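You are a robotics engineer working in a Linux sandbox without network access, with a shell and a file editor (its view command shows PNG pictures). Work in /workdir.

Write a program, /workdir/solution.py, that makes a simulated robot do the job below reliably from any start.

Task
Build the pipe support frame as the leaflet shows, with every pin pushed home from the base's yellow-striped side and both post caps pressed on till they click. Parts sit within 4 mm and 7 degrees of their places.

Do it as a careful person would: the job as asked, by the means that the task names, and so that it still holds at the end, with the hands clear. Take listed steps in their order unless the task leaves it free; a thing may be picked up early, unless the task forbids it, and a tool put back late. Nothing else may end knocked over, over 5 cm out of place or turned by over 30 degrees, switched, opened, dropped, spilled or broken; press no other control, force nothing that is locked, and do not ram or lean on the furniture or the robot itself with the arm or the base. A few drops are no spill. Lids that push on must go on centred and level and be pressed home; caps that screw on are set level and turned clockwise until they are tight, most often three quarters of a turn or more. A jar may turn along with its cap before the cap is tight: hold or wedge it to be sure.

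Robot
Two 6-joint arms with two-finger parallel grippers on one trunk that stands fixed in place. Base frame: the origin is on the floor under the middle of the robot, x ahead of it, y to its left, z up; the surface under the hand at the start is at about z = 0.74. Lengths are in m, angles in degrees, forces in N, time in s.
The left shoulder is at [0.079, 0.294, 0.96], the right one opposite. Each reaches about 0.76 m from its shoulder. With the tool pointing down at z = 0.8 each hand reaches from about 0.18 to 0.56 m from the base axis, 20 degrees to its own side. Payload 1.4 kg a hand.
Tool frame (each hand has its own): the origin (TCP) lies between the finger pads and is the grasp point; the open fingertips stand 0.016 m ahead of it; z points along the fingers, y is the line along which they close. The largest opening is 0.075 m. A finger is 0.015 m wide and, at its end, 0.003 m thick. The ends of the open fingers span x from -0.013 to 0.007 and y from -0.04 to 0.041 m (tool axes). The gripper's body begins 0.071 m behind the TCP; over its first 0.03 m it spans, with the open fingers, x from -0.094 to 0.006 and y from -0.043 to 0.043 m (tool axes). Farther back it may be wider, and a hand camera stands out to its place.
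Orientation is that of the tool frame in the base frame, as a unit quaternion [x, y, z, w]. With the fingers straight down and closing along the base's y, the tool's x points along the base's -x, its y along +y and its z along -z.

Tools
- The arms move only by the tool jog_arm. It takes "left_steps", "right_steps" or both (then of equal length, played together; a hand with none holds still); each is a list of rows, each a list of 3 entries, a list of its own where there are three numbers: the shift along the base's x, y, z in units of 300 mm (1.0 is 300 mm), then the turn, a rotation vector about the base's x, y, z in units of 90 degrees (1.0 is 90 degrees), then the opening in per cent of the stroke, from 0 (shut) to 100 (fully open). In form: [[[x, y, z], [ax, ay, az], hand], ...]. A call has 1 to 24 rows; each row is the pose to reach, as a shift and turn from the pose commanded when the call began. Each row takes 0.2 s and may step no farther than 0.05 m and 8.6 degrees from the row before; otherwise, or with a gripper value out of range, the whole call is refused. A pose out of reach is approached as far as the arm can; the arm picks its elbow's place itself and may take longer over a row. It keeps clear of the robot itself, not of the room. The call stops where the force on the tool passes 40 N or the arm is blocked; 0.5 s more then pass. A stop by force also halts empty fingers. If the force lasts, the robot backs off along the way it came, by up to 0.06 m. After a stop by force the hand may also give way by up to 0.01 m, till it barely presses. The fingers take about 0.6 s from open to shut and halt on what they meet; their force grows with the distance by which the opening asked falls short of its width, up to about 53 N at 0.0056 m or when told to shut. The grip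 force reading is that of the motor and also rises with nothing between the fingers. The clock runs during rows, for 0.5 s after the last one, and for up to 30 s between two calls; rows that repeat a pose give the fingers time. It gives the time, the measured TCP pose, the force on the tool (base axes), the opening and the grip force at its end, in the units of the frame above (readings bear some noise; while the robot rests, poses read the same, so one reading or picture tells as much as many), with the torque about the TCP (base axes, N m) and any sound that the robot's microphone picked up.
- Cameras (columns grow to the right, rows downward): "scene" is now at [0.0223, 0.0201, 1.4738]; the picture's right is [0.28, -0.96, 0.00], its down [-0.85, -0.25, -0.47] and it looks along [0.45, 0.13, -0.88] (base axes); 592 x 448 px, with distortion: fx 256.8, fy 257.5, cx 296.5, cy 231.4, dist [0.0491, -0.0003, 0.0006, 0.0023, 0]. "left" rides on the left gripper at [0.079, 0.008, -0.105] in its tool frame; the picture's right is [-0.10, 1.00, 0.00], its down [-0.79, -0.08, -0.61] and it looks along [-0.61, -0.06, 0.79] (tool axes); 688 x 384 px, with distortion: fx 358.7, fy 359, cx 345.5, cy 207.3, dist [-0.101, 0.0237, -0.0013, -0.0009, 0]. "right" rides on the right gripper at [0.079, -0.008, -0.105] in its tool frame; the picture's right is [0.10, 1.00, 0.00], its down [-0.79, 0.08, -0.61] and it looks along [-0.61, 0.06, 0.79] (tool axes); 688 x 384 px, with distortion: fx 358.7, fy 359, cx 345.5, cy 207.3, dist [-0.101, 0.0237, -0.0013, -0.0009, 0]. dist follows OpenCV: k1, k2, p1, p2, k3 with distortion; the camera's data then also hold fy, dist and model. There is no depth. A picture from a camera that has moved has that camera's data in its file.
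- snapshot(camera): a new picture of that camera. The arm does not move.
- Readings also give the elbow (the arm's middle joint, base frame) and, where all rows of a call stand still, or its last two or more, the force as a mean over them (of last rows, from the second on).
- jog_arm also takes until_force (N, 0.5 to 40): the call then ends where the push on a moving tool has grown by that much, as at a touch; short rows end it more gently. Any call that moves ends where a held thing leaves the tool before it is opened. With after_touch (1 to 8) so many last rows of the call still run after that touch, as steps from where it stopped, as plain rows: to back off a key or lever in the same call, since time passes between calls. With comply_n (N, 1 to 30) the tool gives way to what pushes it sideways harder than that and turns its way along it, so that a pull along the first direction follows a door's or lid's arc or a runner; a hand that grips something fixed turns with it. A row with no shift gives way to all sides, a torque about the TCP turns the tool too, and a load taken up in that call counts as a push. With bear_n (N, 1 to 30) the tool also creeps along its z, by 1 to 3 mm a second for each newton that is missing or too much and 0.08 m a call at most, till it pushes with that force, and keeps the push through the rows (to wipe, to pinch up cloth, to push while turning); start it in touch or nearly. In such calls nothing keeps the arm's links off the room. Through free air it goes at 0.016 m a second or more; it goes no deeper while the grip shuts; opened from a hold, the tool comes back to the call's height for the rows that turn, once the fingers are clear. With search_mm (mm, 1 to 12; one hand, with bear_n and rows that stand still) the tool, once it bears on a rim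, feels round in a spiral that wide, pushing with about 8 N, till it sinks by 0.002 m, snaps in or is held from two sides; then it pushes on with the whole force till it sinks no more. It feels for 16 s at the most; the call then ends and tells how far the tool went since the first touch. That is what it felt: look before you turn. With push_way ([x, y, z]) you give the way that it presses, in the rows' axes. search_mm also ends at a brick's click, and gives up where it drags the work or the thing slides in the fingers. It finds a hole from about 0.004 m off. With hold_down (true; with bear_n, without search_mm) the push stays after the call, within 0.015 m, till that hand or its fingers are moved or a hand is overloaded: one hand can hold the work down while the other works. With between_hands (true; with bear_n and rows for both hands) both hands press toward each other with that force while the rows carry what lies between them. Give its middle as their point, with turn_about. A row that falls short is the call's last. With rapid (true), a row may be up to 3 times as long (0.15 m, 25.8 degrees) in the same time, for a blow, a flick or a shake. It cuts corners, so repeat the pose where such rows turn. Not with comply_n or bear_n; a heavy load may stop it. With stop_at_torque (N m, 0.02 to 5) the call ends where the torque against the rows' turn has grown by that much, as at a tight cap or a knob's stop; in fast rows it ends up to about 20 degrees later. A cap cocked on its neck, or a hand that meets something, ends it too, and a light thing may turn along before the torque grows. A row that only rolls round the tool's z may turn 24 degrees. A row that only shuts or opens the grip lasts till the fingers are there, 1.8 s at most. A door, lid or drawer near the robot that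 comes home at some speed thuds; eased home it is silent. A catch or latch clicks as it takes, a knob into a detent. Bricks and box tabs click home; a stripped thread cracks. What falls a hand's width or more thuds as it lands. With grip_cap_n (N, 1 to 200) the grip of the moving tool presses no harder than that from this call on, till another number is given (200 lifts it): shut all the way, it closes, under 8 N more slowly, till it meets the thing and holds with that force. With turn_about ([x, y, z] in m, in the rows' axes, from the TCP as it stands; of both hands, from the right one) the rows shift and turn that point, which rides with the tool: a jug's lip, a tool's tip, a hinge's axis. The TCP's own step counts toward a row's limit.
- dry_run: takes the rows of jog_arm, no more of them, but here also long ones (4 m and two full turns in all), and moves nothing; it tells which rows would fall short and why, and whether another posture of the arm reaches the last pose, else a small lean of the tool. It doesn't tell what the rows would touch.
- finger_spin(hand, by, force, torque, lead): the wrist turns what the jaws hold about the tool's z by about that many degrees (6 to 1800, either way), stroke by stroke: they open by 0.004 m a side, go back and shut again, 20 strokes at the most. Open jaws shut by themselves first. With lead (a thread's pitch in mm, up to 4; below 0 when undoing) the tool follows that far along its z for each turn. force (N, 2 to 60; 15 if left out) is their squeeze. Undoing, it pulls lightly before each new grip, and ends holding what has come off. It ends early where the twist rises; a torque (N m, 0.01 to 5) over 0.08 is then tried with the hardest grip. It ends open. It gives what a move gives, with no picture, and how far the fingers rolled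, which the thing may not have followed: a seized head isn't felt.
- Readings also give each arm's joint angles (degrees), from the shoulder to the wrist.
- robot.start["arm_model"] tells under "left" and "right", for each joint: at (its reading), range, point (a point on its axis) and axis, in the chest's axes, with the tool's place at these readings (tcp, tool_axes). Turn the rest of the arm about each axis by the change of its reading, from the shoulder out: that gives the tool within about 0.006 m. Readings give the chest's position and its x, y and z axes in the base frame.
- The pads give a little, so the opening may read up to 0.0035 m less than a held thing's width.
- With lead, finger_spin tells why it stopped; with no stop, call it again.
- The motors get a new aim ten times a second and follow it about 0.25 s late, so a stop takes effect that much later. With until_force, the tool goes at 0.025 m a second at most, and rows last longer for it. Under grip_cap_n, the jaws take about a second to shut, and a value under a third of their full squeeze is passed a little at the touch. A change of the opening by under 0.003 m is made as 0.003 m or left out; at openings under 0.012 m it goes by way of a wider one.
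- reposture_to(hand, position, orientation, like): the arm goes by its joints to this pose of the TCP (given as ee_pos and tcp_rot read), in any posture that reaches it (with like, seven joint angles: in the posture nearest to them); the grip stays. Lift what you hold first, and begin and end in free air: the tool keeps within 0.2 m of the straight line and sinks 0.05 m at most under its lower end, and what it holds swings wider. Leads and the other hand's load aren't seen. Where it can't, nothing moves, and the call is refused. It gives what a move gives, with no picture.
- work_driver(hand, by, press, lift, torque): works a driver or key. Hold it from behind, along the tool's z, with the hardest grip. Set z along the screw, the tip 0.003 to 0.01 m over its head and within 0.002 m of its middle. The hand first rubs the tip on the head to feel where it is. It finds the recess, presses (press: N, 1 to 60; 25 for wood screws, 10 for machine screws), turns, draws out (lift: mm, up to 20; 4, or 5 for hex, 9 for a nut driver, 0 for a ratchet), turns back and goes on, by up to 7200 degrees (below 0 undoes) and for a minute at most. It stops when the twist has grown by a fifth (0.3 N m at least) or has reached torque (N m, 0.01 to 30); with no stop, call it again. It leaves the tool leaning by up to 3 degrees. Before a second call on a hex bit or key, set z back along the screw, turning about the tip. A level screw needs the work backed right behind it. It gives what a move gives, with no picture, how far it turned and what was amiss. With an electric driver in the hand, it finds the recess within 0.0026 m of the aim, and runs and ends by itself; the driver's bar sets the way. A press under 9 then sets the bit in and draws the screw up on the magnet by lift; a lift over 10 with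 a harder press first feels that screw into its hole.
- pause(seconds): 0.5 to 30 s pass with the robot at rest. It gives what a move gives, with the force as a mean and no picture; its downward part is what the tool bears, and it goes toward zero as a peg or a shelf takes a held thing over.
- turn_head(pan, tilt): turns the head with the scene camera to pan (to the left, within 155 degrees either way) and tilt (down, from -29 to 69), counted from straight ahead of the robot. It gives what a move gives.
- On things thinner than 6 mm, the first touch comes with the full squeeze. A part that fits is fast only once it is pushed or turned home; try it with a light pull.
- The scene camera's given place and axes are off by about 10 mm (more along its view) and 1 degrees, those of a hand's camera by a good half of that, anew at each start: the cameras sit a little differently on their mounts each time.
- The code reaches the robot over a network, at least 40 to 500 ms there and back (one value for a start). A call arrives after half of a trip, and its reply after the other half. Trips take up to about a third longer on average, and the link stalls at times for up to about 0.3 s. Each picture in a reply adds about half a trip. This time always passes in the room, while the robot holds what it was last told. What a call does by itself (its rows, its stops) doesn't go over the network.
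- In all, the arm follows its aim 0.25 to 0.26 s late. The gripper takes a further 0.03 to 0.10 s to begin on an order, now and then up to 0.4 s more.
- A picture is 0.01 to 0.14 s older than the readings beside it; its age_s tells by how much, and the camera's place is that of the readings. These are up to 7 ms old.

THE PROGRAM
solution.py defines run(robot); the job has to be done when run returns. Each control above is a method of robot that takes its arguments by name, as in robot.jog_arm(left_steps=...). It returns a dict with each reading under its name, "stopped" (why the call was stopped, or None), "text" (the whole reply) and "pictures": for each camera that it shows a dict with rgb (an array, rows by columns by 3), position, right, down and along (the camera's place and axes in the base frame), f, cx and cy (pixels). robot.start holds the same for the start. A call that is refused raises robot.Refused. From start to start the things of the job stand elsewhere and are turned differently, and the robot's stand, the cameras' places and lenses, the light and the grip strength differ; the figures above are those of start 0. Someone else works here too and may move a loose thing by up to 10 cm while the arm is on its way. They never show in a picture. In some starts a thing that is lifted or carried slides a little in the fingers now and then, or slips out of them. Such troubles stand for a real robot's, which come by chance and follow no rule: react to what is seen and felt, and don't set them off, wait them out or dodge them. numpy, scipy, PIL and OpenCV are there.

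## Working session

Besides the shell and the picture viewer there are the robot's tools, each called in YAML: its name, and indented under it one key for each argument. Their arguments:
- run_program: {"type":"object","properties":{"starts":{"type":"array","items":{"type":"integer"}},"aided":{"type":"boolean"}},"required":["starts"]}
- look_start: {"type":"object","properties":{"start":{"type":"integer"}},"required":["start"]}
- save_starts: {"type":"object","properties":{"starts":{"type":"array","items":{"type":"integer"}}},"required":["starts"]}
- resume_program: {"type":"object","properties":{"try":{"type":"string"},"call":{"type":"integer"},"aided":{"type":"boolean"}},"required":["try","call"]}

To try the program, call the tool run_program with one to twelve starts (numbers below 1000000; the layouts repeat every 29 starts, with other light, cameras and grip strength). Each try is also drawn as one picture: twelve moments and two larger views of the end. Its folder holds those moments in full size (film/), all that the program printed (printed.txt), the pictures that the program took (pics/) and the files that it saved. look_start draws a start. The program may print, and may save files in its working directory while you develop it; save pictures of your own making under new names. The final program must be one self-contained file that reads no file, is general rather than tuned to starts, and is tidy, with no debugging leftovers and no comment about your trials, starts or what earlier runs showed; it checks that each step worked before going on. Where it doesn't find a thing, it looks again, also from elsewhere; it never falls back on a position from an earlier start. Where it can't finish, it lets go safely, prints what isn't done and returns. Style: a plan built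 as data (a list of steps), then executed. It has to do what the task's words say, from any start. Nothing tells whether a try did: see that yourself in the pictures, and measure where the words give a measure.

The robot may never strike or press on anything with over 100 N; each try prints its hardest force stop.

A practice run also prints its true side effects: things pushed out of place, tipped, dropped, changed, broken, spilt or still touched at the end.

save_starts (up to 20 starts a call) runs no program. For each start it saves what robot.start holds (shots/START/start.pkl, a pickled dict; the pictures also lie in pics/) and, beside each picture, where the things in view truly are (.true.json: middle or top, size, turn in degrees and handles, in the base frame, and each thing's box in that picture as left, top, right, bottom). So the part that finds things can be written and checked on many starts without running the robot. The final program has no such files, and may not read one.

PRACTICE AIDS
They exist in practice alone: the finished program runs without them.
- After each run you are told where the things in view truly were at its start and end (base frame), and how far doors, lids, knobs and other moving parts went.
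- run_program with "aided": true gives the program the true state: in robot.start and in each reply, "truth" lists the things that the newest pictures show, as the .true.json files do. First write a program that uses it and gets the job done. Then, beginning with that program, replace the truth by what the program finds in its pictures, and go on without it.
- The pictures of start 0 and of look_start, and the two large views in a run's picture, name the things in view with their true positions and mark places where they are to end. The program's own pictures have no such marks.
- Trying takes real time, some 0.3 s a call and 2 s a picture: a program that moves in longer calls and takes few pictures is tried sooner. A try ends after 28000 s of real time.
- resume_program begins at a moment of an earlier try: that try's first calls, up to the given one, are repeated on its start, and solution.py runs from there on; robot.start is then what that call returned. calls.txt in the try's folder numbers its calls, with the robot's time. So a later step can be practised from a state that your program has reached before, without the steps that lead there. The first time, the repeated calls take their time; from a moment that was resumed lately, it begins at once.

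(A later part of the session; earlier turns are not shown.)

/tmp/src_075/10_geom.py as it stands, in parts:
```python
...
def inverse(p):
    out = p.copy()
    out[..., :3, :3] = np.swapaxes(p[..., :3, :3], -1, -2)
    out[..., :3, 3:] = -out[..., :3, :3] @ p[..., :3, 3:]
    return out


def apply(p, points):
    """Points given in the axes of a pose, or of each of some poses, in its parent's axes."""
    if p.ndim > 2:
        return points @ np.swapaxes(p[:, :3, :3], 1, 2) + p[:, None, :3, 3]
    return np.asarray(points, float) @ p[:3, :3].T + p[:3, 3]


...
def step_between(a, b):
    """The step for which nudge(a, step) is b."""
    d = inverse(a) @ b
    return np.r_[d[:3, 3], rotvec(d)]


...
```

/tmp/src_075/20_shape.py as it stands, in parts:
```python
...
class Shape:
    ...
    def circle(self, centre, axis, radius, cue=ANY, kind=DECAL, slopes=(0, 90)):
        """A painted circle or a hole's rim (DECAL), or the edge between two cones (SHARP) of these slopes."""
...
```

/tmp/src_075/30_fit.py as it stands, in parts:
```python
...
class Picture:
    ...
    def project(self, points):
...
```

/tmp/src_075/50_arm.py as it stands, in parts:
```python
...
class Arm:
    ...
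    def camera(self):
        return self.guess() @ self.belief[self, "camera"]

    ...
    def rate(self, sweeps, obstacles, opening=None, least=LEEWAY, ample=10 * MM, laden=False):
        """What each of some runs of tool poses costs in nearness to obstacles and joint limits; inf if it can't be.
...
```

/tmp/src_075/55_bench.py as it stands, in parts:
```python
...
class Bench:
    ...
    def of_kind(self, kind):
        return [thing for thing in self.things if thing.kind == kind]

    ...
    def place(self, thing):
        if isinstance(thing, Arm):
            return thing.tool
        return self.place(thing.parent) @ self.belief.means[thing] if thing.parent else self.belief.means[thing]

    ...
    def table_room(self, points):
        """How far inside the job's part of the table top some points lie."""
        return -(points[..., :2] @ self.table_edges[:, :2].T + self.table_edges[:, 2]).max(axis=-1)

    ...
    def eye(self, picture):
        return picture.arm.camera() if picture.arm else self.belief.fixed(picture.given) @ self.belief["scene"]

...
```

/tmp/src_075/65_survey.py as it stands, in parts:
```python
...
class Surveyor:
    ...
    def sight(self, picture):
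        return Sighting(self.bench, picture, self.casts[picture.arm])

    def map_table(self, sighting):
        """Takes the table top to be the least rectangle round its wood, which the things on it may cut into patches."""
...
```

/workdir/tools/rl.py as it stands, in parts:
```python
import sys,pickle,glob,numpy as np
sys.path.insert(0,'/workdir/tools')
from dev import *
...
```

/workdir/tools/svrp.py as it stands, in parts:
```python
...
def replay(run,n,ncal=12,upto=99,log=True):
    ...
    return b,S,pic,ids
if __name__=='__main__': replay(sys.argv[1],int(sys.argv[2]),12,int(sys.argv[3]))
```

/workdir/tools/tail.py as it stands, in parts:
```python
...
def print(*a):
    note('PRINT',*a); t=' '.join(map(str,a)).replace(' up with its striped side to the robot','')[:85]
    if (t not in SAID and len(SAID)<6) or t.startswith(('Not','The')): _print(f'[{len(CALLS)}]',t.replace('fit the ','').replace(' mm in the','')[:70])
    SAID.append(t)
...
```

```bash
cd /workdir; ls runs/076_start532/pics | grep png | tail -48 | tr '\n' ' '; echo; cat src/62_find* src/65_survey*
```

```text
703_left.png 705_left.png 708_left.png 715_left.png 719_left.png 721_left.png 734_left.png 736_left.png 739_right.png 740_left.png 765_left.png 775_right.png 779_right.png 789_right.png 792_right.png 794_right.png 797_left.png 798_right.png 800_left.png 801_right.png 835_right.png 841_left.png 844_left.png 851_left.png 855_left.png 857_left.png 881_left.png 885_left.png 888_left.png 900_left.png 903_left.png 905_left.png 922_left.png 953_left.png 957_left.png 958_left.png 962_scene.png 967_left.png 969_left.png 974_scene.png 977_left.png 979_left.png 981_left.png 983_left.png 988_scene.png 991_left.png 993_left.png 998_scene.png 


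# ---------------------------------------------------------------- finding things by their colours

WOOD, GREY, RED, NEAR_RED, BLUE, AMBER, DARK, BRIGHT_LINE = range(8)
NOWHERE = np.zeros(3)
SLATE = np.array([-0.04, 0, 0.03])
WEARERS = {RED: ("pin", "post"), NEAR_RED: ("pin", "post"), BLUE: ("cradle",),
           BRIGHT_LINE: ("pin", "post", "bar", "holder", "leaflet")}


def ramp(values, low, high):
    return np.clip(2 * (values - low) / (high - low) - 1, -1, 1)


def lattice(x, y, z):
    return list(itertools.product(x, y, z))


def colour_cast(picture):
    """A camera's tint, as logs by channel, going by the open grey fingers or by the robot's slate stand."""
    if picture.arm:
        camera, points, tint = MOUNTS[picture.arm.name], lattice((-25, -15, -5), (-45, 45), range(-45, -15, 3)), 0
    else:
        camera, points, tint = picture.given, lattice(range(60, 140, 10), range(-150, 151, 15), [860]), SLATE
    logs = np.log(picture.sample(picture.project(apply(inverse(camera), np.array(points) * MM))[None])[0] + 8)
    return np.median(logs - logs[:, 1:2], axis=0) - tint


def colour_maps(picture, cast, blur):
    """How much each pixel is of each colour, from -1 to 1, going by the colour of the table top."""
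    red, green, blue = np.moveaxis(np.log(picture.smooth + 8) - cast.astype(np.float32), 2, 0)
    tan = (red - blue > 0.3) & (np.abs(red - green - 0.27) < 0.23) & (green > 3.9)
    if tan.mean() < 0.03:
        return np.zeros((8, *red.shape), np.float32)
    warm = (red - blue) / np.median((red - blue)[tan])
    pink, bright = red - green - warm * np.median((red - green)[tan]), green - np.median(green[tan])
    reds = ramp(cv2.GaussianBlur(pink, (0, 0), 0.6), 0.03, 0.12)
    small, large = (np.ones((2 * int(size * blur) + 1,) * 2) for size in (1, 7))
    maps = (np.minimum(ramp(warm, 0.4, 0.75), -reds),
            np.minimum(-ramp(warm, 0.35, 0.75), ramp(warm, -1.3, -0.6)),
            cv2.dilate(reds, small),
            cv2.dilate(reds, large),
            -ramp(warm, -1.1, -0.4),
            np.minimum(ramp(warm, 0.95, 1.35), -reds),
            -ramp(bright, -0.8, 0.2),
            ramp(cv2.dilate(cv2.morphologyEx(bright, cv2.MORPH_TOPHAT, large), small), 0.08, 0.3))
    return np.array([cv2.GaussianBlur(layer, (0, 0), blur / 2) for layer in maps])


class Marks:
    """Points of a thing (mm) at which a colour shows, or with a weight below 0, doesn't.

    A point counts where both of its normals face the camera, with a cosine of `slant` at least.
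    """

    def __init__(self, colour, weight, points, first=NOWHERE, second=NOWHERE, slant=0.15):
        self.colour, self.weight, self.points, self.slant = colour, weight, np.array(points, float) * MM, slant
        self.normals = [np.broadcast_to(normal, self.points.shape) for normal in (first, second)]


def halo(colour, weight, limits, margin, count=2):
    """Marks just outside a box's outline, from whichever side it is seen."""
    limits, rows = np.array(limits, float), []
    for a, b in itertools.permutations(range(3), 2):
        for up_a, up_b, share in itertools.product((0, 1), (0, 1), (np.arange(count) + 0.5) / count):
            first, second = np.eye(3)[a] * (2 * up_a - 1), np.eye(3)[b] * (2 * up_b - 1)
            point = limits @ [1 - share, share]
            point[[a, b]] = limits[a, up_a], limits[b, up_b]
            rows.append((point + margin * (first + second), first, -second))
    return Marks(colour, weight, *map(np.array, zip(*rows)))


def post_rings():
    rows = [(apply(turn, (POST_HALF, dy, z + dz)), turn[:3, 0]) for turn in turns_about(EZ, 4) for z in RINGED_HOLES
            for dy, dz in ((-6.5, 0), (6.5, 0), (0, -6.5), (0, 6.5))]
    return Marks(RED, 3, *map(np.array, zip(*rows)), slant=0.4)


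def post_top(half):
    return lattice((-half, 0, half), (-half, 0, half), [POST_LENGTH])


# The turns that leave a thing looking much the same.
REVERSALS = {"base": spin(EZ, 180), "post": shift(z=sum(RINGED_HOLES) * MM) @ spin(EX, 180)}
MARKS = {
    "post": [Marks(NEAR_RED, 0.5, lattice([0], [0], RINGED_HOLES)),
             Marks(BRIGHT_LINE, 1, [point for point in post_top(14) if any(point[:2])], EZ, slant=0.8),
             Marks(DARK, 0.5, lattice((-4, 4), (-4, 4), [POST_LENGTH]), EZ, slant=0.8), post_rings(),
             Marks(RED, -1, lattice([0], [0], (15, 30, 100, 170, 180))),
             Marks(GREY, 1, post_top(13.5)),
             Marks(DARK, 0.5, lattice((-10, 10), (-10, 10), [3])),
             halo(WOOD, 0.5, square(0, POST_HALF, 0, POST_LENGTH), 6)],
    "leaflet": [Marks(GREY, 1, lattice([0], (-195, 0, 195), (12, 70))),
                Marks(GREY, 1.5, lattice([0], np.arange(-200, 201, 50), (8, 40, 140, 270))),
                Marks(WOOD, 1, lattice([-12], np.arange(-200, 201, 40), [-5])),
                Marks(WOOD, 1, lattice([0], (-225, 225), (10, 35, 60)))],
    "base": [Marks(GREY, 1, lattice((-125, 0, 125), (-42, 42), [PLATE])),
             Marks(GREY, 1, lattice(np.linspace(-133, 133, 7), (-48, 0, 48), [PLATE])),
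             halo(GREY, -2, ((-140, 140), (-55, 55), (0, PLATE)), 7, 4),
             Marks(DARK, 0.5, lattice((-POST_X, POST_X), (-8, 8), (30, 50))),
             *(Marks(BRIGHT_LINE, 0.7 * side, lattice(np.arange(-30, 31, 4), (-44 * side, -38 * side), [PLATE]))
               for side in (1, -1))],
    "bar": [Marks(GREY, 1, lattice((-70, -25, 25, 70), [0], [BAR_HEIGHT])),
            Marks(GREY, 1, lattice((-65, -35, -15, 15, 35, 65), (-9, 9), [BAR_HEIGHT])),
            Marks(GREY, 1, lattice((-118, -100, -82, 82, 100, 118), (-18, 18), [BAR_HEIGHT])
                  + lattice((-118, 118), [0], [BAR_HEIGHT])),
            halo(GREY, -2, ((-120, 120), (-17, 17), (0, BAR_HEIGHT)), 7, 4),
            Marks(DARK, 0.5, lattice((-POST_X, POST_X), (-5, 5), [22]))],
    "rack": [Marks(RED, 3, lattice((-35, -25), (-52, 0, 52), [23])),
             Marks(RED, -1, lattice([-30], (-78, -26, 26, 78), [23])),
             Marks(GREY, 2, lattice((-10, 5, 30), (-52, 0, 52), [23])),
             Marks(WOOD, 1, lattice((0, 30), (-26, 26), [5]))],
    "holder": [Marks(AMBER, 2, lattice((-9, 9), (-9, 9), (15, 33))),
               Marks(DARK, 2, lattice((-9, 9), (-9, 9), (15, 33))),
               halo(DARK, -2, square(0, 21, 5, 36), 6), Marks(BRIGHT_LINE, 1, lattice((-28, 28), (-28, 28), [5.5]))],
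    "cradle": [Marks(BLUE, 2, lattice((-15, 15), (-13, 13), (14, 22))),
               halo(BLUE, -1, ((-22, 22), (-19.5, 19.5), (0, 30)), 4)],
    "cap": [Marks(GREY, 2, lattice((-13, 13), (-13, 13), (12, 20))),
            halo(GREY, -2, square(0, 18, CAP_PLUG - 3, CAP_HEIGHT), 5),
            Marks(DARK, 1, lattice((-13, 13), (-13, 13), (10, 16)))],
    "pin": [Marks(RED, 2, lattice((-37, -23), (-3, 3), [0])),
            halo(RED, -1, ((-PIN_TIP, PIN_HEAD), (-8, 8), (-8, 8)), 6),
            Marks(GREY, 2, lattice(np.arange(-12, 37, 6), [0], [0])),
            Marks(BRIGHT_LINE, 1, lattice(np.arange(-12, 37, 6), [0], [0]))],
}


class Sighting:
    """A picture as colours, with what is known to stand at each pixel and how far off."""

    def __init__(self, bench, picture, cast):
        self.bench, self.picture = bench, picture
        width, height = picture.size
        self.rays = picture.rays(np.mgrid[:height, :width][::-1].reshape(2, -1).T).reshape(height, width, 3)
        self.camera = self.depths = self.owners = None
        self.redraw()
        blur = max(0.7, 1.5 * MM * picture.focal[0] / (self.camera[2, 3] - TABLE + 0.05))
        self.maps, self.glare = colour_maps(picture, cast, blur), (1 + ramp(picture.smooth[..., 1], 232, 250)) / 2

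    def redraw(self):
        bench, arm = self.bench, self.picture.arm
        self.camera = bench.eye(self.picture).mean
        self.depths, self.owners = np.full(self.rays.shape[:2], np.inf), np.full(self.rays.shape[:2], -1)
        screens = bench.screens(arm) + ([(arm.tool, hand_solids(round(arm.width)), MM)] if arm else [])
        for owner, (place, solids, margin) in enumerate(screens):
            local = inverse(place) @ self.camera
            for solid in solids if solids is not SHAPES["rack"].solids else ():
                corners = apply(inverse(local), solid.corners)
                pixels = self.picture.project(corners)
                low, high = np.maximum([pixels.min(axis=0) - 12, pixels.max(axis=0) + 12], 0).astype(int)
                window = np.s_[low[1]:high[1], low[0]:high[0]] if corners[:, 2].min() > 0.02 else np.s_[:, :]
                rays = self.rays[window]
                if rays.size and corners[:, 2].max() > 0:
                    depths = 2 * solid.entry(local[:3, 3], apply(local, 2 * rays.reshape(-1, 3)), margin + 2 * MM)
                    depths = depths.reshape(rays.shape[:2])
                    self.owners[window][depths < self.depths[window]] = owner
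                    self.depths[window] = np.minimum(self.depths[window], depths)

    def read(self, thing, marks, turn, spots):
        """For a thing turned so, at each spot: how some marks agree, the share that shows, and whether any could."""
        eye = (self.camera[:3, 3] - spots - turn[:3, 3]) @ turn[:3, :3]
        facing = np.all([unit(eye) @ normal.T >= marks.slant * normal.any(axis=1) for normal in marks.normals], axis=0)
        points = apply(inverse(self.camera) @ turn, marks.points) + (spots @ self.camera[:3, :3])[:, None]
        pixels = np.rint(self.picture.project(points)).astype(int)
        inside = np.clip(pixels, 0, self.picture.size - 1)
        at = inside[..., 1], inside[..., 0]
        free = self.depths[at] > (points[..., 2] if marks.colour in WEARERS else 9)
        wearers = [i for i, other in enumerate(self.bench.things) if other.kind in WEARERS.get(marks.colour, ())]
        free &= ~np.isin(self.owners[at], wearers)
        if thing in self.bench.things:
            free |= self.owners[at] == self.bench.things.index(thing)
        shows = facing & free & (inside == pixels).all(axis=2) & (points[..., 2] > 0.02)
        agreement = self.maps[marks.colour][at] * np.sign(marks.weight)
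        if marks.colour in (WOOD, GREY):
            agreement += self.glare[at] * np.maximum(0.4 - agreement, 0)
        shares = shows / np.maximum(facing.sum(axis=1, keepdims=True), 1)
        return (agreement * shares).sum(axis=1) * abs(marks.weight), shares.sum(axis=1), facing.any(axis=1)

    def rate(self, thing, place):
        """How well the colours that show agree with a thing at place (-1 to 1), and the share of it that shows."""
        scores, shares, live = np.hstack([self.read(thing, marks, place, NOWHERE[None]) for marks in MARKS[thing.kind]])
        weights = live * np.abs([marks.weight for marks in MARKS[thing.kind]])
        return scores.sum() / max(shares @ weights, 1e-6), min(shares[0], shares @ weights / weights.sum())

    def lead(self, thing, place):
        """By how much (-2 to 2) a thing at place is likelier than reversed. One that bears parts hasn't been turned."""
        if any(other.parent is thing for other in self.bench.things):
            return place[:3, 0] @ self.bench.place(thing)[:3, 0]
        local, cues = inverse(self.camera) @ place, (self.lettering, self.stripe)
        if thing.kind == "post":
            local, cues = settle(self.picture, DRILLING, local, local, spread(20, (10, 10, 2))).place, (self.footing,)
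        return sum(cue(local) - cue(local @ REVERSALS[thing.kind]) for cue in cues)

    def logs(self, local, *axes):
        """The logs of the colours on a lattice (mm) of a thing, and where the lattice shows."""
        points, shape = apply(local, np.array(lattice(*axes)) * MM), [len(axis) for axis in axes if len(axis) > 1]
        colours = self.picture.sample(self.picture.project(points)[None])
        return np.log(colours + 8).reshape(*shape, 3), self.picture.shows(points).reshape(shape)

    def lettering(self, local):
        """How plainly (0 to 1) the word on a base is lighter than the plate beside and behind it."""
        along = np.arange(-52, 53, 4)
        logs, shows = self.logs(local, along, (-45, -41, -37, -27, -23), [PLATE])
        edge, behind, word = logs[:, :3, 1].mean(axis=1), logs[:, 3:, 1].max(axis=1), np.abs(along) < 34
        contrast = edge - np.maximum(behind, edge[np.abs(along) > 42].mean())
        return np.mean((shows.all(axis=1) * np.clip((contrast - 0.05) / 0.2, 0, 1))[word])

    def stripe(self, local):
        """How plainly (0 to 1) a base's front edge is yellow."""
        logs, shows = self.logs(local, np.arange(-120, 121, 8), [-55.5], [7])
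        facing = unit(inverse(local)[:3, 3])[1] < -0.3
        return facing * np.mean(shows * np.clip((logs[:, 1] - logs[:, 2] - 0.3) / 0.3, 0, 1))

    def footing(self, local):
        """How plainly (-1 to 1) a post's metal goes on past its first hole as it does at the foot: 24 mm, not 20."""
        face = min((local @ turn for turn in turns_about(EZ, 4)), key=lambda face: face[:3, 0] @ face[:3, 3])
        heights = POST_HOLES[0] - np.array((16, 22, 27))
        logs, shows = self.logs(face, [POST_HALF], (-8, -4, 0, 4, 8), heights)
        metal, between, beyond = np.swapaxes(logs, 0, 1)
        pixels = self.picture.project(apply(face, np.array(lattice([POST_HALF], [0], heights)) * MM))
        plain = min(np.linalg.norm(pixels[0] - pixels[2]) / 8, 1) ** 2
        step = beyond - metal
        likeness = ((beyond + metal - 2 * between) * step).sum(axis=1) / ((step ** 2).sum(axis=1) + 0.1)
        return plain * np.mean(shows.all(axis=1) * np.clip(likeness, -1, 1))

    def likely_places(self, thing, lie, spots):
        """Unlike places whose colours suit a thing, the best first, among a lie's turns at some spots."""
        found, every = [], MARKS[thing.kind]
        seen = self.picture.project(apply(inverse(self.camera), spots))
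        spots = spots[((seen > -30) & (seen < self.picture.size + 30)).all(axis=1)]
        for turn in lie.turns():
            keys = [self.read(thing, every[key], turn, spots)[0] / every[key].weight for key in lie.keys]
            live = spots[np.max(keys, axis=0) > 0.2]
            scores = sum(self.read(thing, marks, turn, live)[0] for marks in every)
            found += [(scores[i], turn, live[i]) for i in np.argsort(-scores)[:40]]
        places, total = [], sum(abs(marks.weight) for marks in every)
        for score, turn, spot in sorted(found, key=lambda entry: -entry[0])[:1500]:
< truncated lines 240-313 >
...base": [Lie([np.eye(4)], range(0, 360, 5), 0.55, stride=2, two_ways=True)],
    "bar": [Lie(RESTS["bar"][:1], range(0, 180, 4), 0.62), Lie(RESTS["bar"][1:], range(0, 180, 4), 0.66)],
    "holder": [Lie([np.eye(4)], range(-3, 4, 3), 0.4)],
    "cradle": [Lie(RESTS["cradle"][:1], range(0, 180, 15), 0.55),
               *(Lie([rest], range(0, 360, 15), 0.6, tries=18) for rest in RESTS["cradle"][1:])],
    "cap": [Lie(RESTS["cap"][:1], range(0, 90, 15), 0.65), Lie(RESTS["cap"][1:2], range(0, 90, 15), 0.65),
            Lie(RESTS["cap"][2:], range(0, 360, 15), 0.75, tip=5)],
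    "pin": [Lie([RESTS["pin"][0], *map(leaning_pin, (-15, -30, 20))], range(0, 360, 10), 0.55, tip=6)],
}
HEAPED = {"bar": heaped([spin(EY, 6) @ rest for rest in RESTS["bar"]], 6, 0.66, 250, stride=2),
          "cradle": heaped(RESTS["cradle"], 15, 0.68, 90),
          "cap": heaped(RESTS["cap"], 15, 0.85, 90),
          "pin": heaped([RESTS["pin"][0], leaning_pin(-15)], 10, 0.65, 90)}
IN_RACK = Lie([np.eye(4)], range(0, 1, 3), 0.5, tip=1)


class Surveyor:
    def __init__(self, bench):
        self.bench, self.belief = bench, bench.belief
        self.head_views, self.vacated, self.upset = itertools.cycle(HEAD_VIEWS), [], False
        self.casts = {picture.arm: colour_cast(picture) for picture in bench.lenses.values()}
        self.grid = np.array([[(x, y, TABLE) for y in np.arange(-0.8, 0.8, GRID)] for x in np.arange(0.12, 0.85, GRID)])

    def sight(self, picture):
        return Sighting(self.bench, picture, self.casts[picture.arm])

    def map_table(self, sighting):
        """Takes the table top to be the least rectangle round its wood, which the things on it may cut into patches."""
        wood = sighting.read(None, Marks(WOOD, 1, [NOWHERE]), np.eye(4), self.grid.reshape(-1, 3))[0] > 0.3
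        wood = cv2.morphologyEx(wood.reshape(self.grid.shape[:2]).astype(np.uint8), cv2.MORPH_OPEN, np.ones((5, 5)))
        patches = cv2.connectedComponents(wood)[1]
        wood &= np.bincount(patches.flat)[patches] > LEAST_PATCH / GRID ** 2
        if not wood.any():
            raise Setback("the table isn't to be seen")
        groups = wood * cv2.connectedComponents(cv2.dilate(wood, np.ones((int(WIDEST_CUT / GRID),) * 2)))[1]
        top = self.grid[groups == 1 + np.bincount(groups.flat)[1:].argmax(), :2]
        self.bench.table_edges = ConvexHull(cv2.boxPoints(cv2.minAreaRect(top.astype(np.float32)))).equations

    def fence_off(self):
        """Keeps the hands off the other job, which lies beyond the left rack."""
        end = max(self.bench.place(rack)[1, 3] for rack in self.bench.of_kind("rack")) + JOB_MARGIN
        self.bench.table_edges = np.vstack([self.bench.table_edges, (0, 1, 0.04 - end)])
        self.bench.keep_out = [(np.eye(4), np.array([((0, 1), (end, 1), (TABLE, TABLE + 0.06)),
                                                     ((0.35, 1), (end + 0.15, 1), (TABLE, TABLE + 0.3))]))]

    def candidates(self, sighting, thing):
        """For each way in which the thing may lie, the likeliest first: that way, and places that its colours suit."""
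        if thing.kind == "pin":
            seats = [self.bench.place(rack) @ seat for rack in self.bench.of_kind("rack") for seat in RACK_SEATS]
            yield IN_RACK, [seat for seat in seats if np.prod(sighting.rate(thing, seat)) > 0.1]
            if len(self.bench.of_kind("post")) < COUNTS["post"]:
                return
        kinds = "base", "bar", "holder", thing.kind, {"holder": "rack", "post": "pin"}.get(thing.kind)
        others = [other for other in self.bench.things if other is not thing and other.kind in kinds]
        obstacles = Obstacles([(shift(z=-2.5 * MM) @ place, bulk) for place, bulk in self.bench.bodies(others)])
        core = 0.85 * thing.shape.skin
        for lie in LIES[thing.kind] + (HEAPED.get(thing.kind, []) if self.upset and sighting.picture.arm else []):
            spots = self.grid[::lie.stride, ::lie.stride].reshape(-1, 3)
            places = sighting.likely_places(thing, lie, spots[self.bench.table_room(spots) > -0.03])
            apart = (place for place in places if obstacles.room([(place[None], core, 0)])[0] > -2 * MM)
            as_before = [self.bench.place(thing)] if thing.lie is lie and thing.kind in GRIPS else []
            places = itertools.chain(as_before, itertools.islice(apart, lie.tries))
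            turns = (np.eye(4), REVERSALS[thing.kind]) if lie.two_ways else (np.eye(4),)
            yield lie, (place @ turn for place in places for turn in turns)

    def appraise(self, sighting, thing, lie, place):
        """Fits a thing near a place that its colours suit; gives None if the picture doesn't bear it out."""
        bench, picture, camera = self.bench, sighting.picture, sighting.camera
        sight = place[:3, 3] - camera[:3, 3]
        cov = lie.doubt(3 * lie.stride) + block_diag(np.outer(sight, sight) / 80 ** 2, spread(0, (0.7, 0.7, 0))[3:, 3:])
        bench.screen_off(picture, camera, bench.screens(picture.arm, [thing]), place, thing.shape, 20)
        shape = FULL_RACK if thing.kind == "rack" else thing.shape
        found = fit(picture, shape, inverse(camera) @ place, in_axes(place, cov))
        score, share = sighting.rate(thing, camera @ found.place)
        close = bool(picture.arm) and np.linalg.norm(sight) < CLOSE
        needed = lie.support * (1 if picture.arm else 0 if lie is IN_RACK else 0.9)
        if share > 0.4 and score > 0.3 and found.support >= needed and found.points > lie.edges:
            lead = sighting.lead(thing, camera @ found.place) if lie.two_ways else 0
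            sure = close and share > 0.6 and (lead > 0.3 or not lie.two_ways)
            return Find(found.worth + 0.5 * score + 0.3 * share + 0.2 * min(lead, 0), lie, place, found, sure)

    def search(self, sighting, thing):
        """Puts a thing where a picture shows it best; gives whether it does show it."""
        best, rivals, known = None, [], thing in self.bench.things and thing.kind != "leaflet"
        for lie, places in self.candidates(sighting, thing):
            finds = [find for place in places if (find := self.appraise(sighting, thing, lie, place))]
            fair = [find for find in finds
                    if (find.sure or not known or gap(find.place, self.bench.place(thing))[0] < 0.015)
                    and all(find.beats(rival) for rival in rivals if gap(find.place, rival.place)[0] < 0.04)]
            rivals += finds
            find = max(fair, key=lambda find: find.worth, default=None)
            if find and (not best or find.beats(best)):
                best = find
            if best and (best.worth > (1.55 if best.sure else 1.3) or lie is IN_RACK):
                break
        if best and (best.sure or not known):
            self.bench.put(thing, None, best.place, in_axes(best.place, best.lie.doubt(30)))
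            guess = self.bench.eye(sighting.picture).inverse() @ self.bench.guess(thing)
            self.belief.learn(guess, best.found, FIT_FLOOR if best.sure else spread(2, 1.5))
            thing.lie, thing.credit = best.lie, int(best.sure or thing.kind in ("rack", "leaflet"))
            sighting.redraw()
        return bool(best)

    def review(self, sighting, thing):
        """Checks a thing against a picture. One that isn't sure is found afresh from close by, or given up."""
        place = self.bench.place(thing)
        score, share = sighting.rate(thing, place)
        close = sighting.picture.arm and np.linalg.norm((sighting.camera - place)[:3, 3]) < CLOSE
        if share > 0.7 and score < 0.1 and (close or not sighting.picture.arm):
            thing.credit = min(thing.credit, 0) - 1
        if share > 0.7 and thing.credit < 1 and (close or thing.kind == "leaflet") and not self.search(sighting, thing):
            thing.credit -= 1
            if thing.credit < -2:
                self.vacated.append(place[:3, 3])
                self.bench.lose(thing)
                sighting.redraw()

    def scan(self, sighting, kinds=ORDER):
        """Checks the things of some kinds against a picture, and looks in it for those that are missing."""
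        for kind in kinds:
            for thing in self.bench.of_kind(kind):
                if thing.parent is None and (kind not in ("rack", "holder") or thing.credit < 1):
                    self.review(sighting, thing)
            while sum(thing.credit >= 0 for thing in self.bench.of_kind(kind)) < COUNTS[kind]:
                if not self.search(sighting, Thing(kind)):
                    break
            if sum(thing.credit > 0 for thing in self.bench.of_kind(kind)) >= COUNTS[kind]:
                for thing in self.bench.of_kind(kind):
                    if thing.credit < 1:
                        self.bench.lose(thing)
                        sighting.redraw()

    def unknown(self):
        """The layer over the table in which things may stand unseen, and distances to look from."""
        posts = self.bench.of_kind("post")
        tall = sum(post.credit > 0 or self.bench.place(post)[2, 2] > 0.9 for post in posts) < COUNTS["post"]
        layer = np.array([((0.17, 1), (-1, 1), (TABLE, TABLE + (POST_LENGTH * MM if tall else 0.04)))])
        return [(np.eye(4), layer)], np.array((0.36, 0.43) if tall else (0.27, 0.33))

    def overview(self):
        pan, tilt = next(self.head_views)
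        self.bench.robot.turn_head(pan=pan, tilt=tilt)
        return self.sight(self.bench.snap())

    def first_look(self):
        """Takes both hands up and aside, and finds what the scene camera can."""
        for arm in self.bench.arms:
            if not arm.parked:
                arm.glide(shift(z=max(0, 0.99 - arm.tool[2, 3])) @ arm.tool)
                arm.swing(arm.solve(arm.parking))
        sighting = self.overview()
        self.map_table(sighting)
        self.scan(sighting, ["rack"])
        if self.bench.of_kind("rack"):
            self.fence_off()
        self.scan(sighting)
        for kind in ("rack", "base", "leaflet"):
            if len(self.bench.of_kind(kind)) < COUNTS[kind]:
                raise Setback(f"a {kind} isn't to be seen")

    def calibrate(self):
        """Lets each hand's camera look at the bench from unlike postures, which shows the flaws of its arm."""
        bench, base = self.bench, self.bench.base
        for arm in bench.arms:
            bench.other(arm).park()
            rack = max(bench.of_kind("rack"), key=lambda thing: arm.side * bench.place(thing)[1, 3])
            visited, pictures, seen = [], [], 0
            for target in (base, base, rack, base, rack, base):
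                layer, distances = self.unknown()
                tools = bench.viewpoints(arm, bench.place(target)[:3, 3], distances + 0.04, layer)
                joints = arm.solve(tools)
                if visited:
                    novelty = np.linalg.norm(joints[:, None] - visited, axis=2).min(axis=1)
                else:
                    novelty = -np.linalg.norm(joints - arm.joints, axis=1)
                if len(tools):
                    arm.travel(tools[novelty.argmax()], layer)
                visited.append(arm.joints)
                pictures.append(bench.snap(arm))
                if bench.measure(pictures[-1], target):
                    seen += 1
                    for thing in bench.things:
                        if thing is not target and thing.kind in LANDMARKS:
                            bench.measure(pictures[-1], thing)
            bench.measure_hand(arm, pictures)
            if seen < 3:
                raise Setback(f"the {arm.name} hand's camera doesn't find the base")
        bench.caution = 1

    def peer_at(self, shape, place, side=NOWHERE):
        """Scans and gives a hand's picture from where as much as can be of a shape at place, or of a side, shows."""
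        bench, point = self.bench, apply(place, shape.skin.mean(axis=0))
        there = [thing for thing in bench.things if thing.shape is shape and gap(bench.place(thing), place)[0] < MM]
        views, (layer, distances) = [], self.unknown()
        for arm in bench.arms:
            picture, screens = bench.lenses[arm.name], bench.screens(arm, there)
            tools = bench.viewpoints(arm, point, distances, layer) if arm.side * point[1] > -0.1 else []
            for tool in tools:
                camera = tool @ self.belief.means[arm, "camera"]
                bench.screen_off(picture, camera, screens, place, shape)
                share = Outline(picture, shape, inverse(camera) @ place).share + side @ unit(camera[:3, 3] - point)
                views.append((share - 0.3 * gap(tool, arm.tool)[0] + 0.15 * bench.rng.random(), arm, tool))
        if views:
            _, arm, tool = max(views, key=lambda view: view[0])
            bench.other(arm).park()
            arm.reopen(STROKE)
            arm.travel(tool, layer)
            picture = bench.snap(arm)
            for thing in bench.things:
                if thing.credit > 0 and thing.kind != "leaflet":
                    if bench.measure(picture, thing) is False and thing.loose:
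                        thing.distrust()
            sighting = self.sight(picture)
            self.scan(sighting, [kind for kind in ORDER if kind != "leaflet"])
            return sighting

    def look_closer(self):
        """Looks at each thing that isn't sure from close by, and then all over the table while a part is missing."""
        bench = self.bench
        sweep = self.grid[33::45, ::55].reshape(-1, 3)
        sweep = sorted(sweep[bench.table_room(sweep) > -0.03], key=lambda point: point[1])
        tries = Counter()
        for _ in range(40):
            unsure = [thing for thing in bench.things if thing.credit < 1 and tries[thing] < 4]
            if unsure:
                hand = min(bench.arms, key=lambda arm: arm.parked).tool
                thing = min(unsure, key=lambda thing: gap(bench.place(thing), hand)[0])
                tries[thing] += 1
                self.peer_at(thing.shape, bench.place(thing))
            elif sweep and any(len(bench.of_kind(kind)) < COUNTS[kind] for kind in (*GRIPS, "holder")):
                self.peer_at(SHAPES["cap"], pose((self.vacated or sweep).pop()))
            else:
                break
        self.vacated = []

    def check_stripe(self):
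        """Makes sure that the yellow stripe runs along that edge of the base which faces the robot."""
        bench, base = self.bench, self.bench.base
        sighting = self.peer_at(base.shape, bench.place(base), -EX)
        found = bench.match(sighting.picture, base) if sighting else None
        if not found or sighting.stripe(found.place) < 0.4 or bench.place(base)[0, 1] < 0:
            base.distrust()
            raise Setback("the stripe doesn't show on the robot's side")

    def look_round(self):
        """Takes stock anew after a setback, in which a part may have fallen."""
        self.upset = True
        self.scan(self.overview())
        self.look_closer()
```

View /workdir/runs/076_start532/film.png

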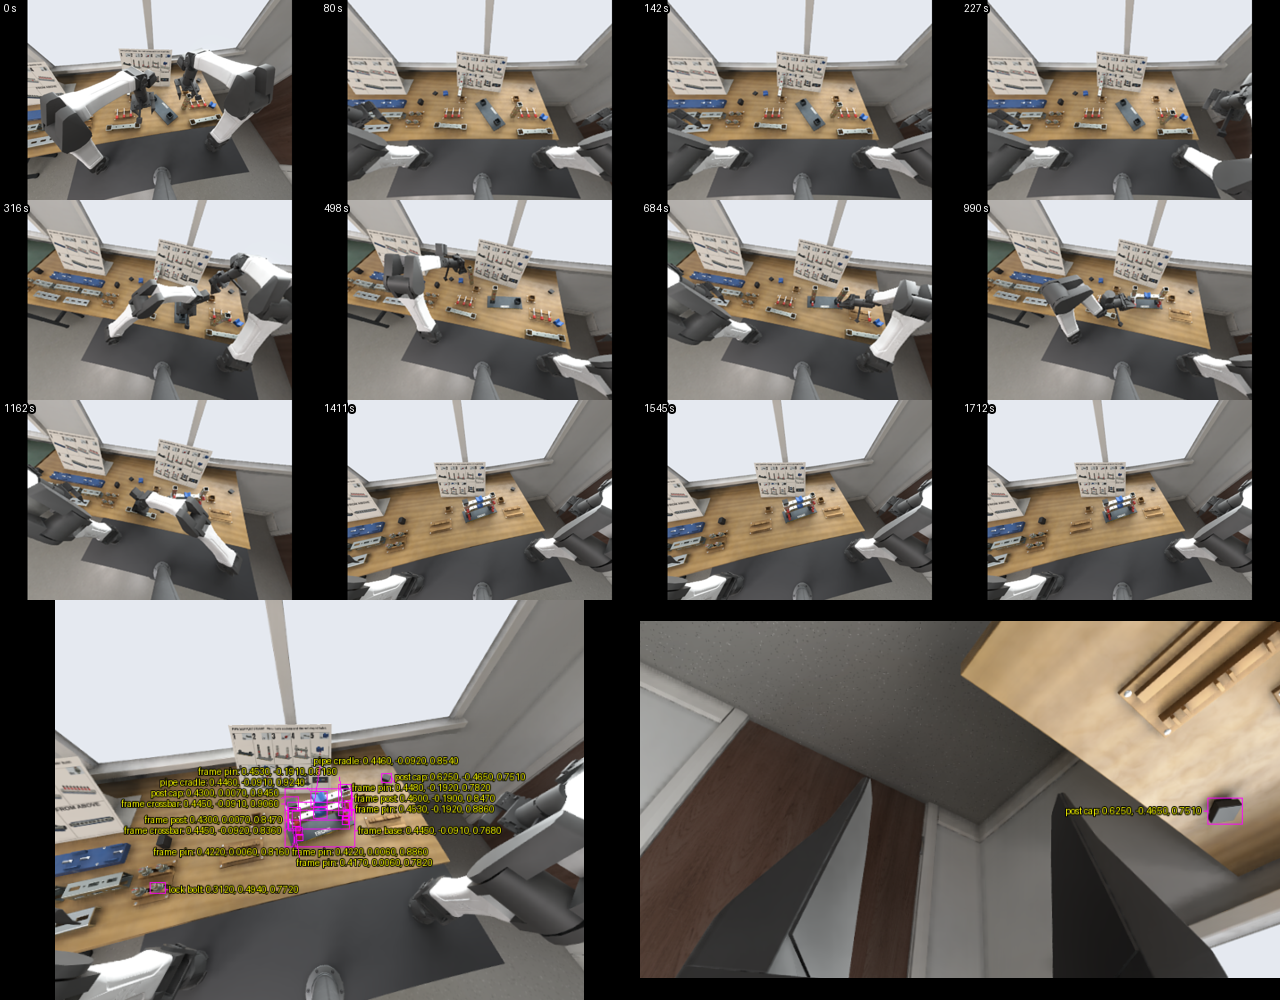

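```bash
cd /workdir; P=runs/076_start532/pics; tools/py tools/mont.py /tmp/m532.png 3 0.62 $P/953_left.png $P/957_left.png $P/958_left.png $P/967_left.png $P/969_left.png $P/977_left.png $P/979_left.png $P/991_left.png $P/993_left.png; for n in 953 957 967 969 977 991 993; do cat $P/${n}_left.json | cut -c1-150; echo; done; ls $P | grep png | head -50 | tr '\n' ' '; sed -n 236,243p src/62_find.py; sed -n 1,66p src/65_survey.py
```

```text
{"position": [0.3304, 0.1049, 1.101], "right": [0.6966, 0.7174, -0.0058], "down": [0.4284, -0.4094, 0.8055], "along": [0.5755, -0.5636, -0.5925], "f":

{"position": [0.1505, 0.2559, 0.9358], "right": [0.0571, 0.9982, -0.0205], "down": [0.9475, -0.0476, 0.3162], "along": [0.3146, -0.0375, -0.9485], "f"

{"position": [0.1685, 0.2791, 1.0624], "right": [0.9976, 0.0693, -0.0117], "down": [0.0681, -0.9109, 0.407], "along": [0.0176, -0.4068, -0.9133], "f":

{"position": [0.1736, 0.2801, 1.0613], "right": [0.9985, -0.0542, -0.0135], "down": [-0.0446, -0.9188, 0.3921], "along": [-0.0336, -0.3909, -0.9198], 

{"position": [0.1767, 0.2741, 1.0636], "right": [0.9996, -0.0248, -0.0171], "down": [-0.0158, -0.9151, 0.4028], "along": [-0.0257, -0.4024, -0.9151], 

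{"position": [0.1739, 0.2779, 1.0631], "right": [0.9995, -0.0292, -0.0101], "down": [-0.0229, -0.9183, 0.3952], "along": [-0.0208, -0.3947, -0.9185], 

{"position": [0.1746, 0.2796, 1.0628], "right": [0.9982, -0.0597, -0.0122], "down": [-0.0498, -0.916, 0.3979], "along": [-0.0349, -0.3965, -0.9173], "

000_left.png 000_right.png 000_scene.png 008_scene.png 011_left.png 013_left.png 016_left.png 018_left.png 021_left.png 025_left.png 031_right.png 036_right.png 042_right.png 045_right.png 047_right.png 051_right.png 053_right.png 057_left.png 060_left.png 063_left.png 067_right.png 070_right.png 075_right.png 078_right.png 087_right.png 089_right.png 1002_left.png 1004_left.png 1006_left.png 100_right.png 1010_scene.png 1014_left.png 1016_left.png 1018_left.png 1020_left.png 1025_scene.png 1028_left.png 1030_left.png 1035_scene.png 1038_left.png 1040_left.png 108_left.png 113_right.png 143_scene.png 147_left.png 152_right.png 174_left.png 176_right.png 183_left.png 190_right.png             found += [(scores[i], turn, live[i]) for i in np.argsort(-scores)[:40]]
        places, total = [], sum(abs(marks.weight) for marks in every)
        for score, turn, spot in sorted(found, key=lambda entry: -entry[0])[:1500]:
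            place = pose(spot) @ turn
            unlike = (np.abs(apply(place - other, thing.shape.skin)).max() > 0.012 for other in places)
            if score > 0.15 * total and all(unlike):
                places.append(place)
                yield place


# ---------------------------------------------------------------- knowing where everything is

COUNTS = {"rack": 2, "post": 2, "leaflet": 1, "base": 1, "bar": 2, "holder": 2, "cradle": 2, "cap": 2, "pin": 6}
ORDER = "rack", "pin", "leaflet", "base", "bar", "post", "holder", "cradle", "cap", "pin"
LANDMARKS = "base", "rack", "bar"
HEAD_VIEWS = (0, 58), (12, 62), (-12, 55)
GRID = 4 * MM
CLOSE = 0.48
JOB_MARGIN = 0.23
LEAST_PATCH, WIDEST_CUT = 0.01, 0.14


@dataclass
class Lie:
    """Some ways in which a kind of thing may lie."""
    rests: list
    yaws: range
    support: float      # the share of its edges that has to show
    stride: int = 1     # how coarsely to look
    tip: float = 0.05   # how far it may tip, in degrees
    two_ways: bool = False
    keys: tuple = (0,)  # the marks of which one has to show
    tries: int = 6      # how many places are fitted
    edges: int = 40     # how many points of its edges have to be in view

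    def turns(self):
        return [spin(EZ, yaw) @ rest for rest in self.rests for yaw in self.yaws]

    def doubt(self, mm):
        return spread((mm, mm, 0.3 + self.tip), (self.tip, self.tip, self.yaws.step))


@dataclass
class Find:
    worth: float
    lie: Lie
    place: np.ndarray
    found: Fit
    sure: bool

    def beats(self, likelier):
        """Whether it is clearly better than a find of the thing lying in a likelier way."""
        return self.worth > likelier.worth + (0.12 if self.sure else 0.25)


def leaning_post(degrees):
    height = POST_LENGTH / 2 * abs(np.sin(degrees * DEG)) + POST_HALF * np.cos(degrees * DEG)
    return shift(z=height * MM) @ spin(EY, 90 - degrees) @ shift(z=-POST_LENGTH / 2 * MM)


def leaning_pin(degrees):
    return shift(z=(PIN_TIP * abs(np.sin(degrees * DEG)) + (2 if degrees > 0 else 8)) * MM) @ spin(EY, degrees)


def heaped(rests, yaw_step, support, edges, stride=1):
    """The ways to lie wholly or partly on something low, such as the base's plate, as a part may after a fall."""
    return [Lie([shift(z=PLATE * MM) @ rest], range(0, 360, yaw_step), support, stride, tip=8, tries=10, edges=edges)
            for rest in rests]


LIES = {
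    "rack": [Lie([np.eye(4)], range(-3, 4, 3), 0.4)],
    "post": [Lie(RESTS["post"][:1], range(0, 90, 13), 0.5, keys=(0, 1, 2)),
             Lie([leaning_post(degrees) for degrees in (0, -15, 15, -30, 30, 45)], range(0, 360, 8), 0.58,
```

View /tmp/m532.png

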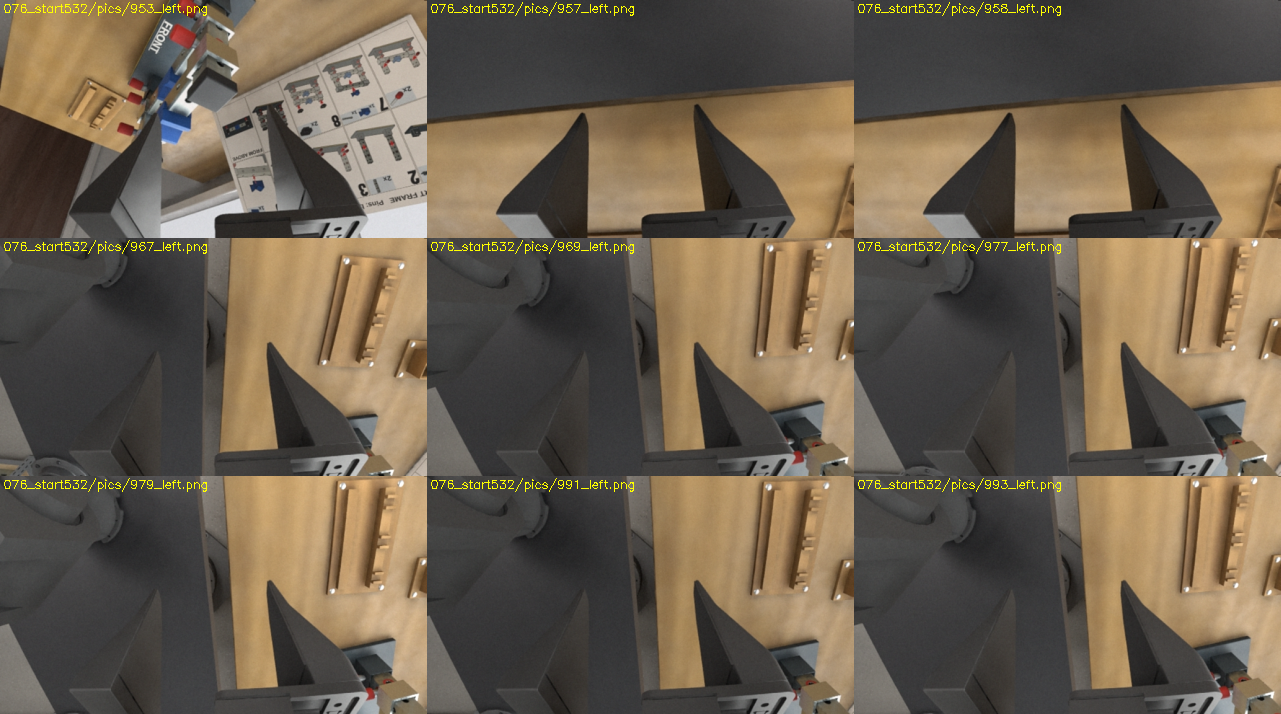

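```bash
cd /workdir; cat > /tmp/t5.py <<'E'
import sys; sys.path.insert(0,'/workdir/tools')
from svrp import *
_s=Surveyor.search
def search(self,s,t):
    known=t in self.bench.things
    r=_s(self,s,t)
    if t.kind=='cap':
        P=self.bench.place(t) if t in self.bench.things else None
        print('   ',s.picture.id,'search cap known',known,r,P is not None and ((P[:3,3]*1000).round(),round(P[2,2],1),t.credit,np.round(s.rate(t,P),2),'table room',round(self.bench.table_room(P[:3,3])*1000)))
    return r
Surveyor.search=search
_a=Surveyor.appraise
def appraise(self,s,t,lie,place):
    r=_a(self,s,t,lie,place)
    if r and t.kind=='cap':
        P=s.camera@r.found.place; print('         ',s.picture.id,P[:3,3].round(3)*1000,f'up {P[2,2]:.1f} sup {r.found.support:.2f} fw {r.found.worth:.2f} n{r.found.points} rate {np.round(s.rate(t,P),2)} worth {r.worth:.2f} sure {r.sure}')
    return r
Surveyor.appraise=appraise
if __name__=='__main__':
    b,S,pic,ids=replay('076_start532',532,12,78,log=False)
    for t in b.things: print(t.kind,b.place(t)[:3,3]*1000,t.credit)
    print(b.table_edges*1000)
E
tools/py /tmp/t5.py
```

```text
          8 [596. 412. 740.] up 1.0 sup 0.93 fw 0.91 n146 rate [0.8 1. ] worth 1.59 sure False
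          8 [591. 408. 746.] up 1.0 sup 0.93 fw 0.92 n146 rate [0.8 1. ] worth 1.60 sure False
          8 [592. 409. 744.] up 1.0 sup 0.93 fw 0.91 n146 rate [0.7 1. ] worth 1.56 sure False
          8 [594. 411. 742.] up 1.0 sup 0.92 fw 0.89 n157 rate [0.8 1. ] worth 1.57 sure False
          8 [597. 413. 738.] up 1.0 sup 0.93 fw 0.92 n146 rate [0.8 1. ] worth 1.60 sure False
    8 search cap known False True (array([595., 412., 740.]), np.float64(1.0), 0, array([0.8, 1. ]), 'table room', -2)
    8 search cap known False False False
8 base [395.5 -78.6] 31 credit 0
cal base [391.3 -72.2] 31 credit 0
    53 search cap known False False False
53 base [392.1 -72.3] 31 credit 1
    57 search cap known False False False
57 base [391.8 -71.2] 31 credit 1
          60 [174. 251. 731.] up 1.0 sup 0.71 fw 0.70 n84 rate [0.9 0.8] worth 1.39 sure True
          60 [174. 251. 732.] up 1.0 sup 0.70 fw 0.62 n84 rate [0.9 0.8] worth 1.32 sure True
          60 [174. 251. 731.] up 1.0 sup 0.71 fw 0.69 n84 rate [0.9 0.8] worth 1.38 sure True
    60 search cap known False True (array([176., 252., 740.]), np.float64(1.0), 1, array([0.9, 0.8]), 'table room', -20)
60 base [391.7 -70.8] 31 credit 1
          63 [594. 420. 740.] up 1.0 sup 0.92 fw 0.92 n146 rate [1. 1.] worth 1.69 sure True
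          63 [594. 420. 740.] up 1.0 sup 0.92 fw 0.92 n146 rate [1. 1.] worth 1.69 sure True
          63 [592. 419. 742.] up 1.0 sup 0.92 fw 0.89 n146 rate [1. 1.] worth 1.67 sure True
          63 [595. 421. 739.] up 1.0 sup 0.92 fw 0.90 n146 rate [1. 1.] worth 1.68 sure True
          63 [593. 420. 741.] up 1.0 sup 0.92 fw 0.89 n146 rate [1. 1.] worth 1.67 sure True
          63 [594. 420. 739.] up 1.0 sup 0.92 fw 0.86 n146 rate [1. 1.] worth 1.64 sure True
          63 [593. 420. 741.] up 1.0 sup 0.92 fw 0.89 n146 rate [1. 1.] worth 1.66 sure True
    63 search cap known True True (array([594., 420., 740.]), np.float64(1.0), 1, array([1., 1.]), 'table room', -11)
63 base [391.9 -70.8] 31 credit 1
67 base [392.  -71.6] 31 credit 1
70 base [392.5 -71.5] 31 credit 1
75 base [392.9 -71.2] 31 credit 1
78 base [393.3 -71.2] 31 credit 1
rack [394.5 227.8 740.2] 1
rack [ 396.1 -376.   739.8] 1
pin [ 393.3 -428.3  763.4] 1
pin [392.8 280.2 763.6] 1
pin [ 393.2 -375.7  763.6] 1
pin [392.4 227.6 764.4] 1
pin [392.4 175.2 764.5] 1
pin [ 393.4 -323.3  763.5] 1
leaflet [653.9  20.2 739.7] 1
base [393.3 -71.2 740. ] 1
bar [280.2 226.5 739.6] 1
bar [ 242.5 -382.9  740.3] 1
post [ 368.8 -252.7  740.4] 1
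post [727.5 165.1 856.5] 0
holder [525.3 162.5 739.8] 1
holder [ 526.7 -309.9  739.8] 1
cradle [ 356.8 -488.1  739.8] 1
cradle [591.3 325.  739.9] 1
cap [594.1 420.1 739.8] 1
cap [177.4 251.9 739.9] 1
[[   -0.  -1000.   -552. ]
 [ 1000.     -0.   -848. ]
 [-1000.      0.    196. ]
 [   -0.   1000.   -796. ]
 [    0.   1000.   -409.5]]
```

```bash
cd /workdir; cat > /tmp/t6.py <<'E'
import sys; sys.path.insert(0,'/workdir/tools'); sys.path.insert(0,'/tmp')
from t5 import *
b,S,pic,ids=replay('076_start532',532,12,60,log=False)
p=pic(60); im=p.rgb[...,::-1].copy(); cap=b.of_kind('cap')[-1]
loc=inverse(b.eye(p).mean)@b.place(cap)
for q in p.project(apply(loc,cap.shape.skin)): cv2.circle(im,tuple(int(v) for v in q),1,(0,0,255),-1)
cv2.imwrite('/tmp/p60.png',np.hstack([p.rgb[...,::-1],im]))
print('scene flaw',step_between(np.eye(4),b.belief.means['scene'])*1000)
s=S.sight(pic(8)); E=b.table_edges; S.map_table(s); print(b.table_edges*1000)
E
tools/py /tmp/t6.py | tail -7
```

```text
    60 search cap known False True (array([176., 252., 740.]), np.float64(1.0), 1, array([0.9, 0.8]), 'table room', -20)
60 base [391.7 -70.8] 31 credit 1
scene flaw [-6.2  1.6 -9.3  3.  -0.2  3.8]
[[-1000.    -0.   196.]
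 [    0. -1000.  -548.]
 [    0.  1000.  -796.]
 [ 1000.    -0.  -848.]]
```

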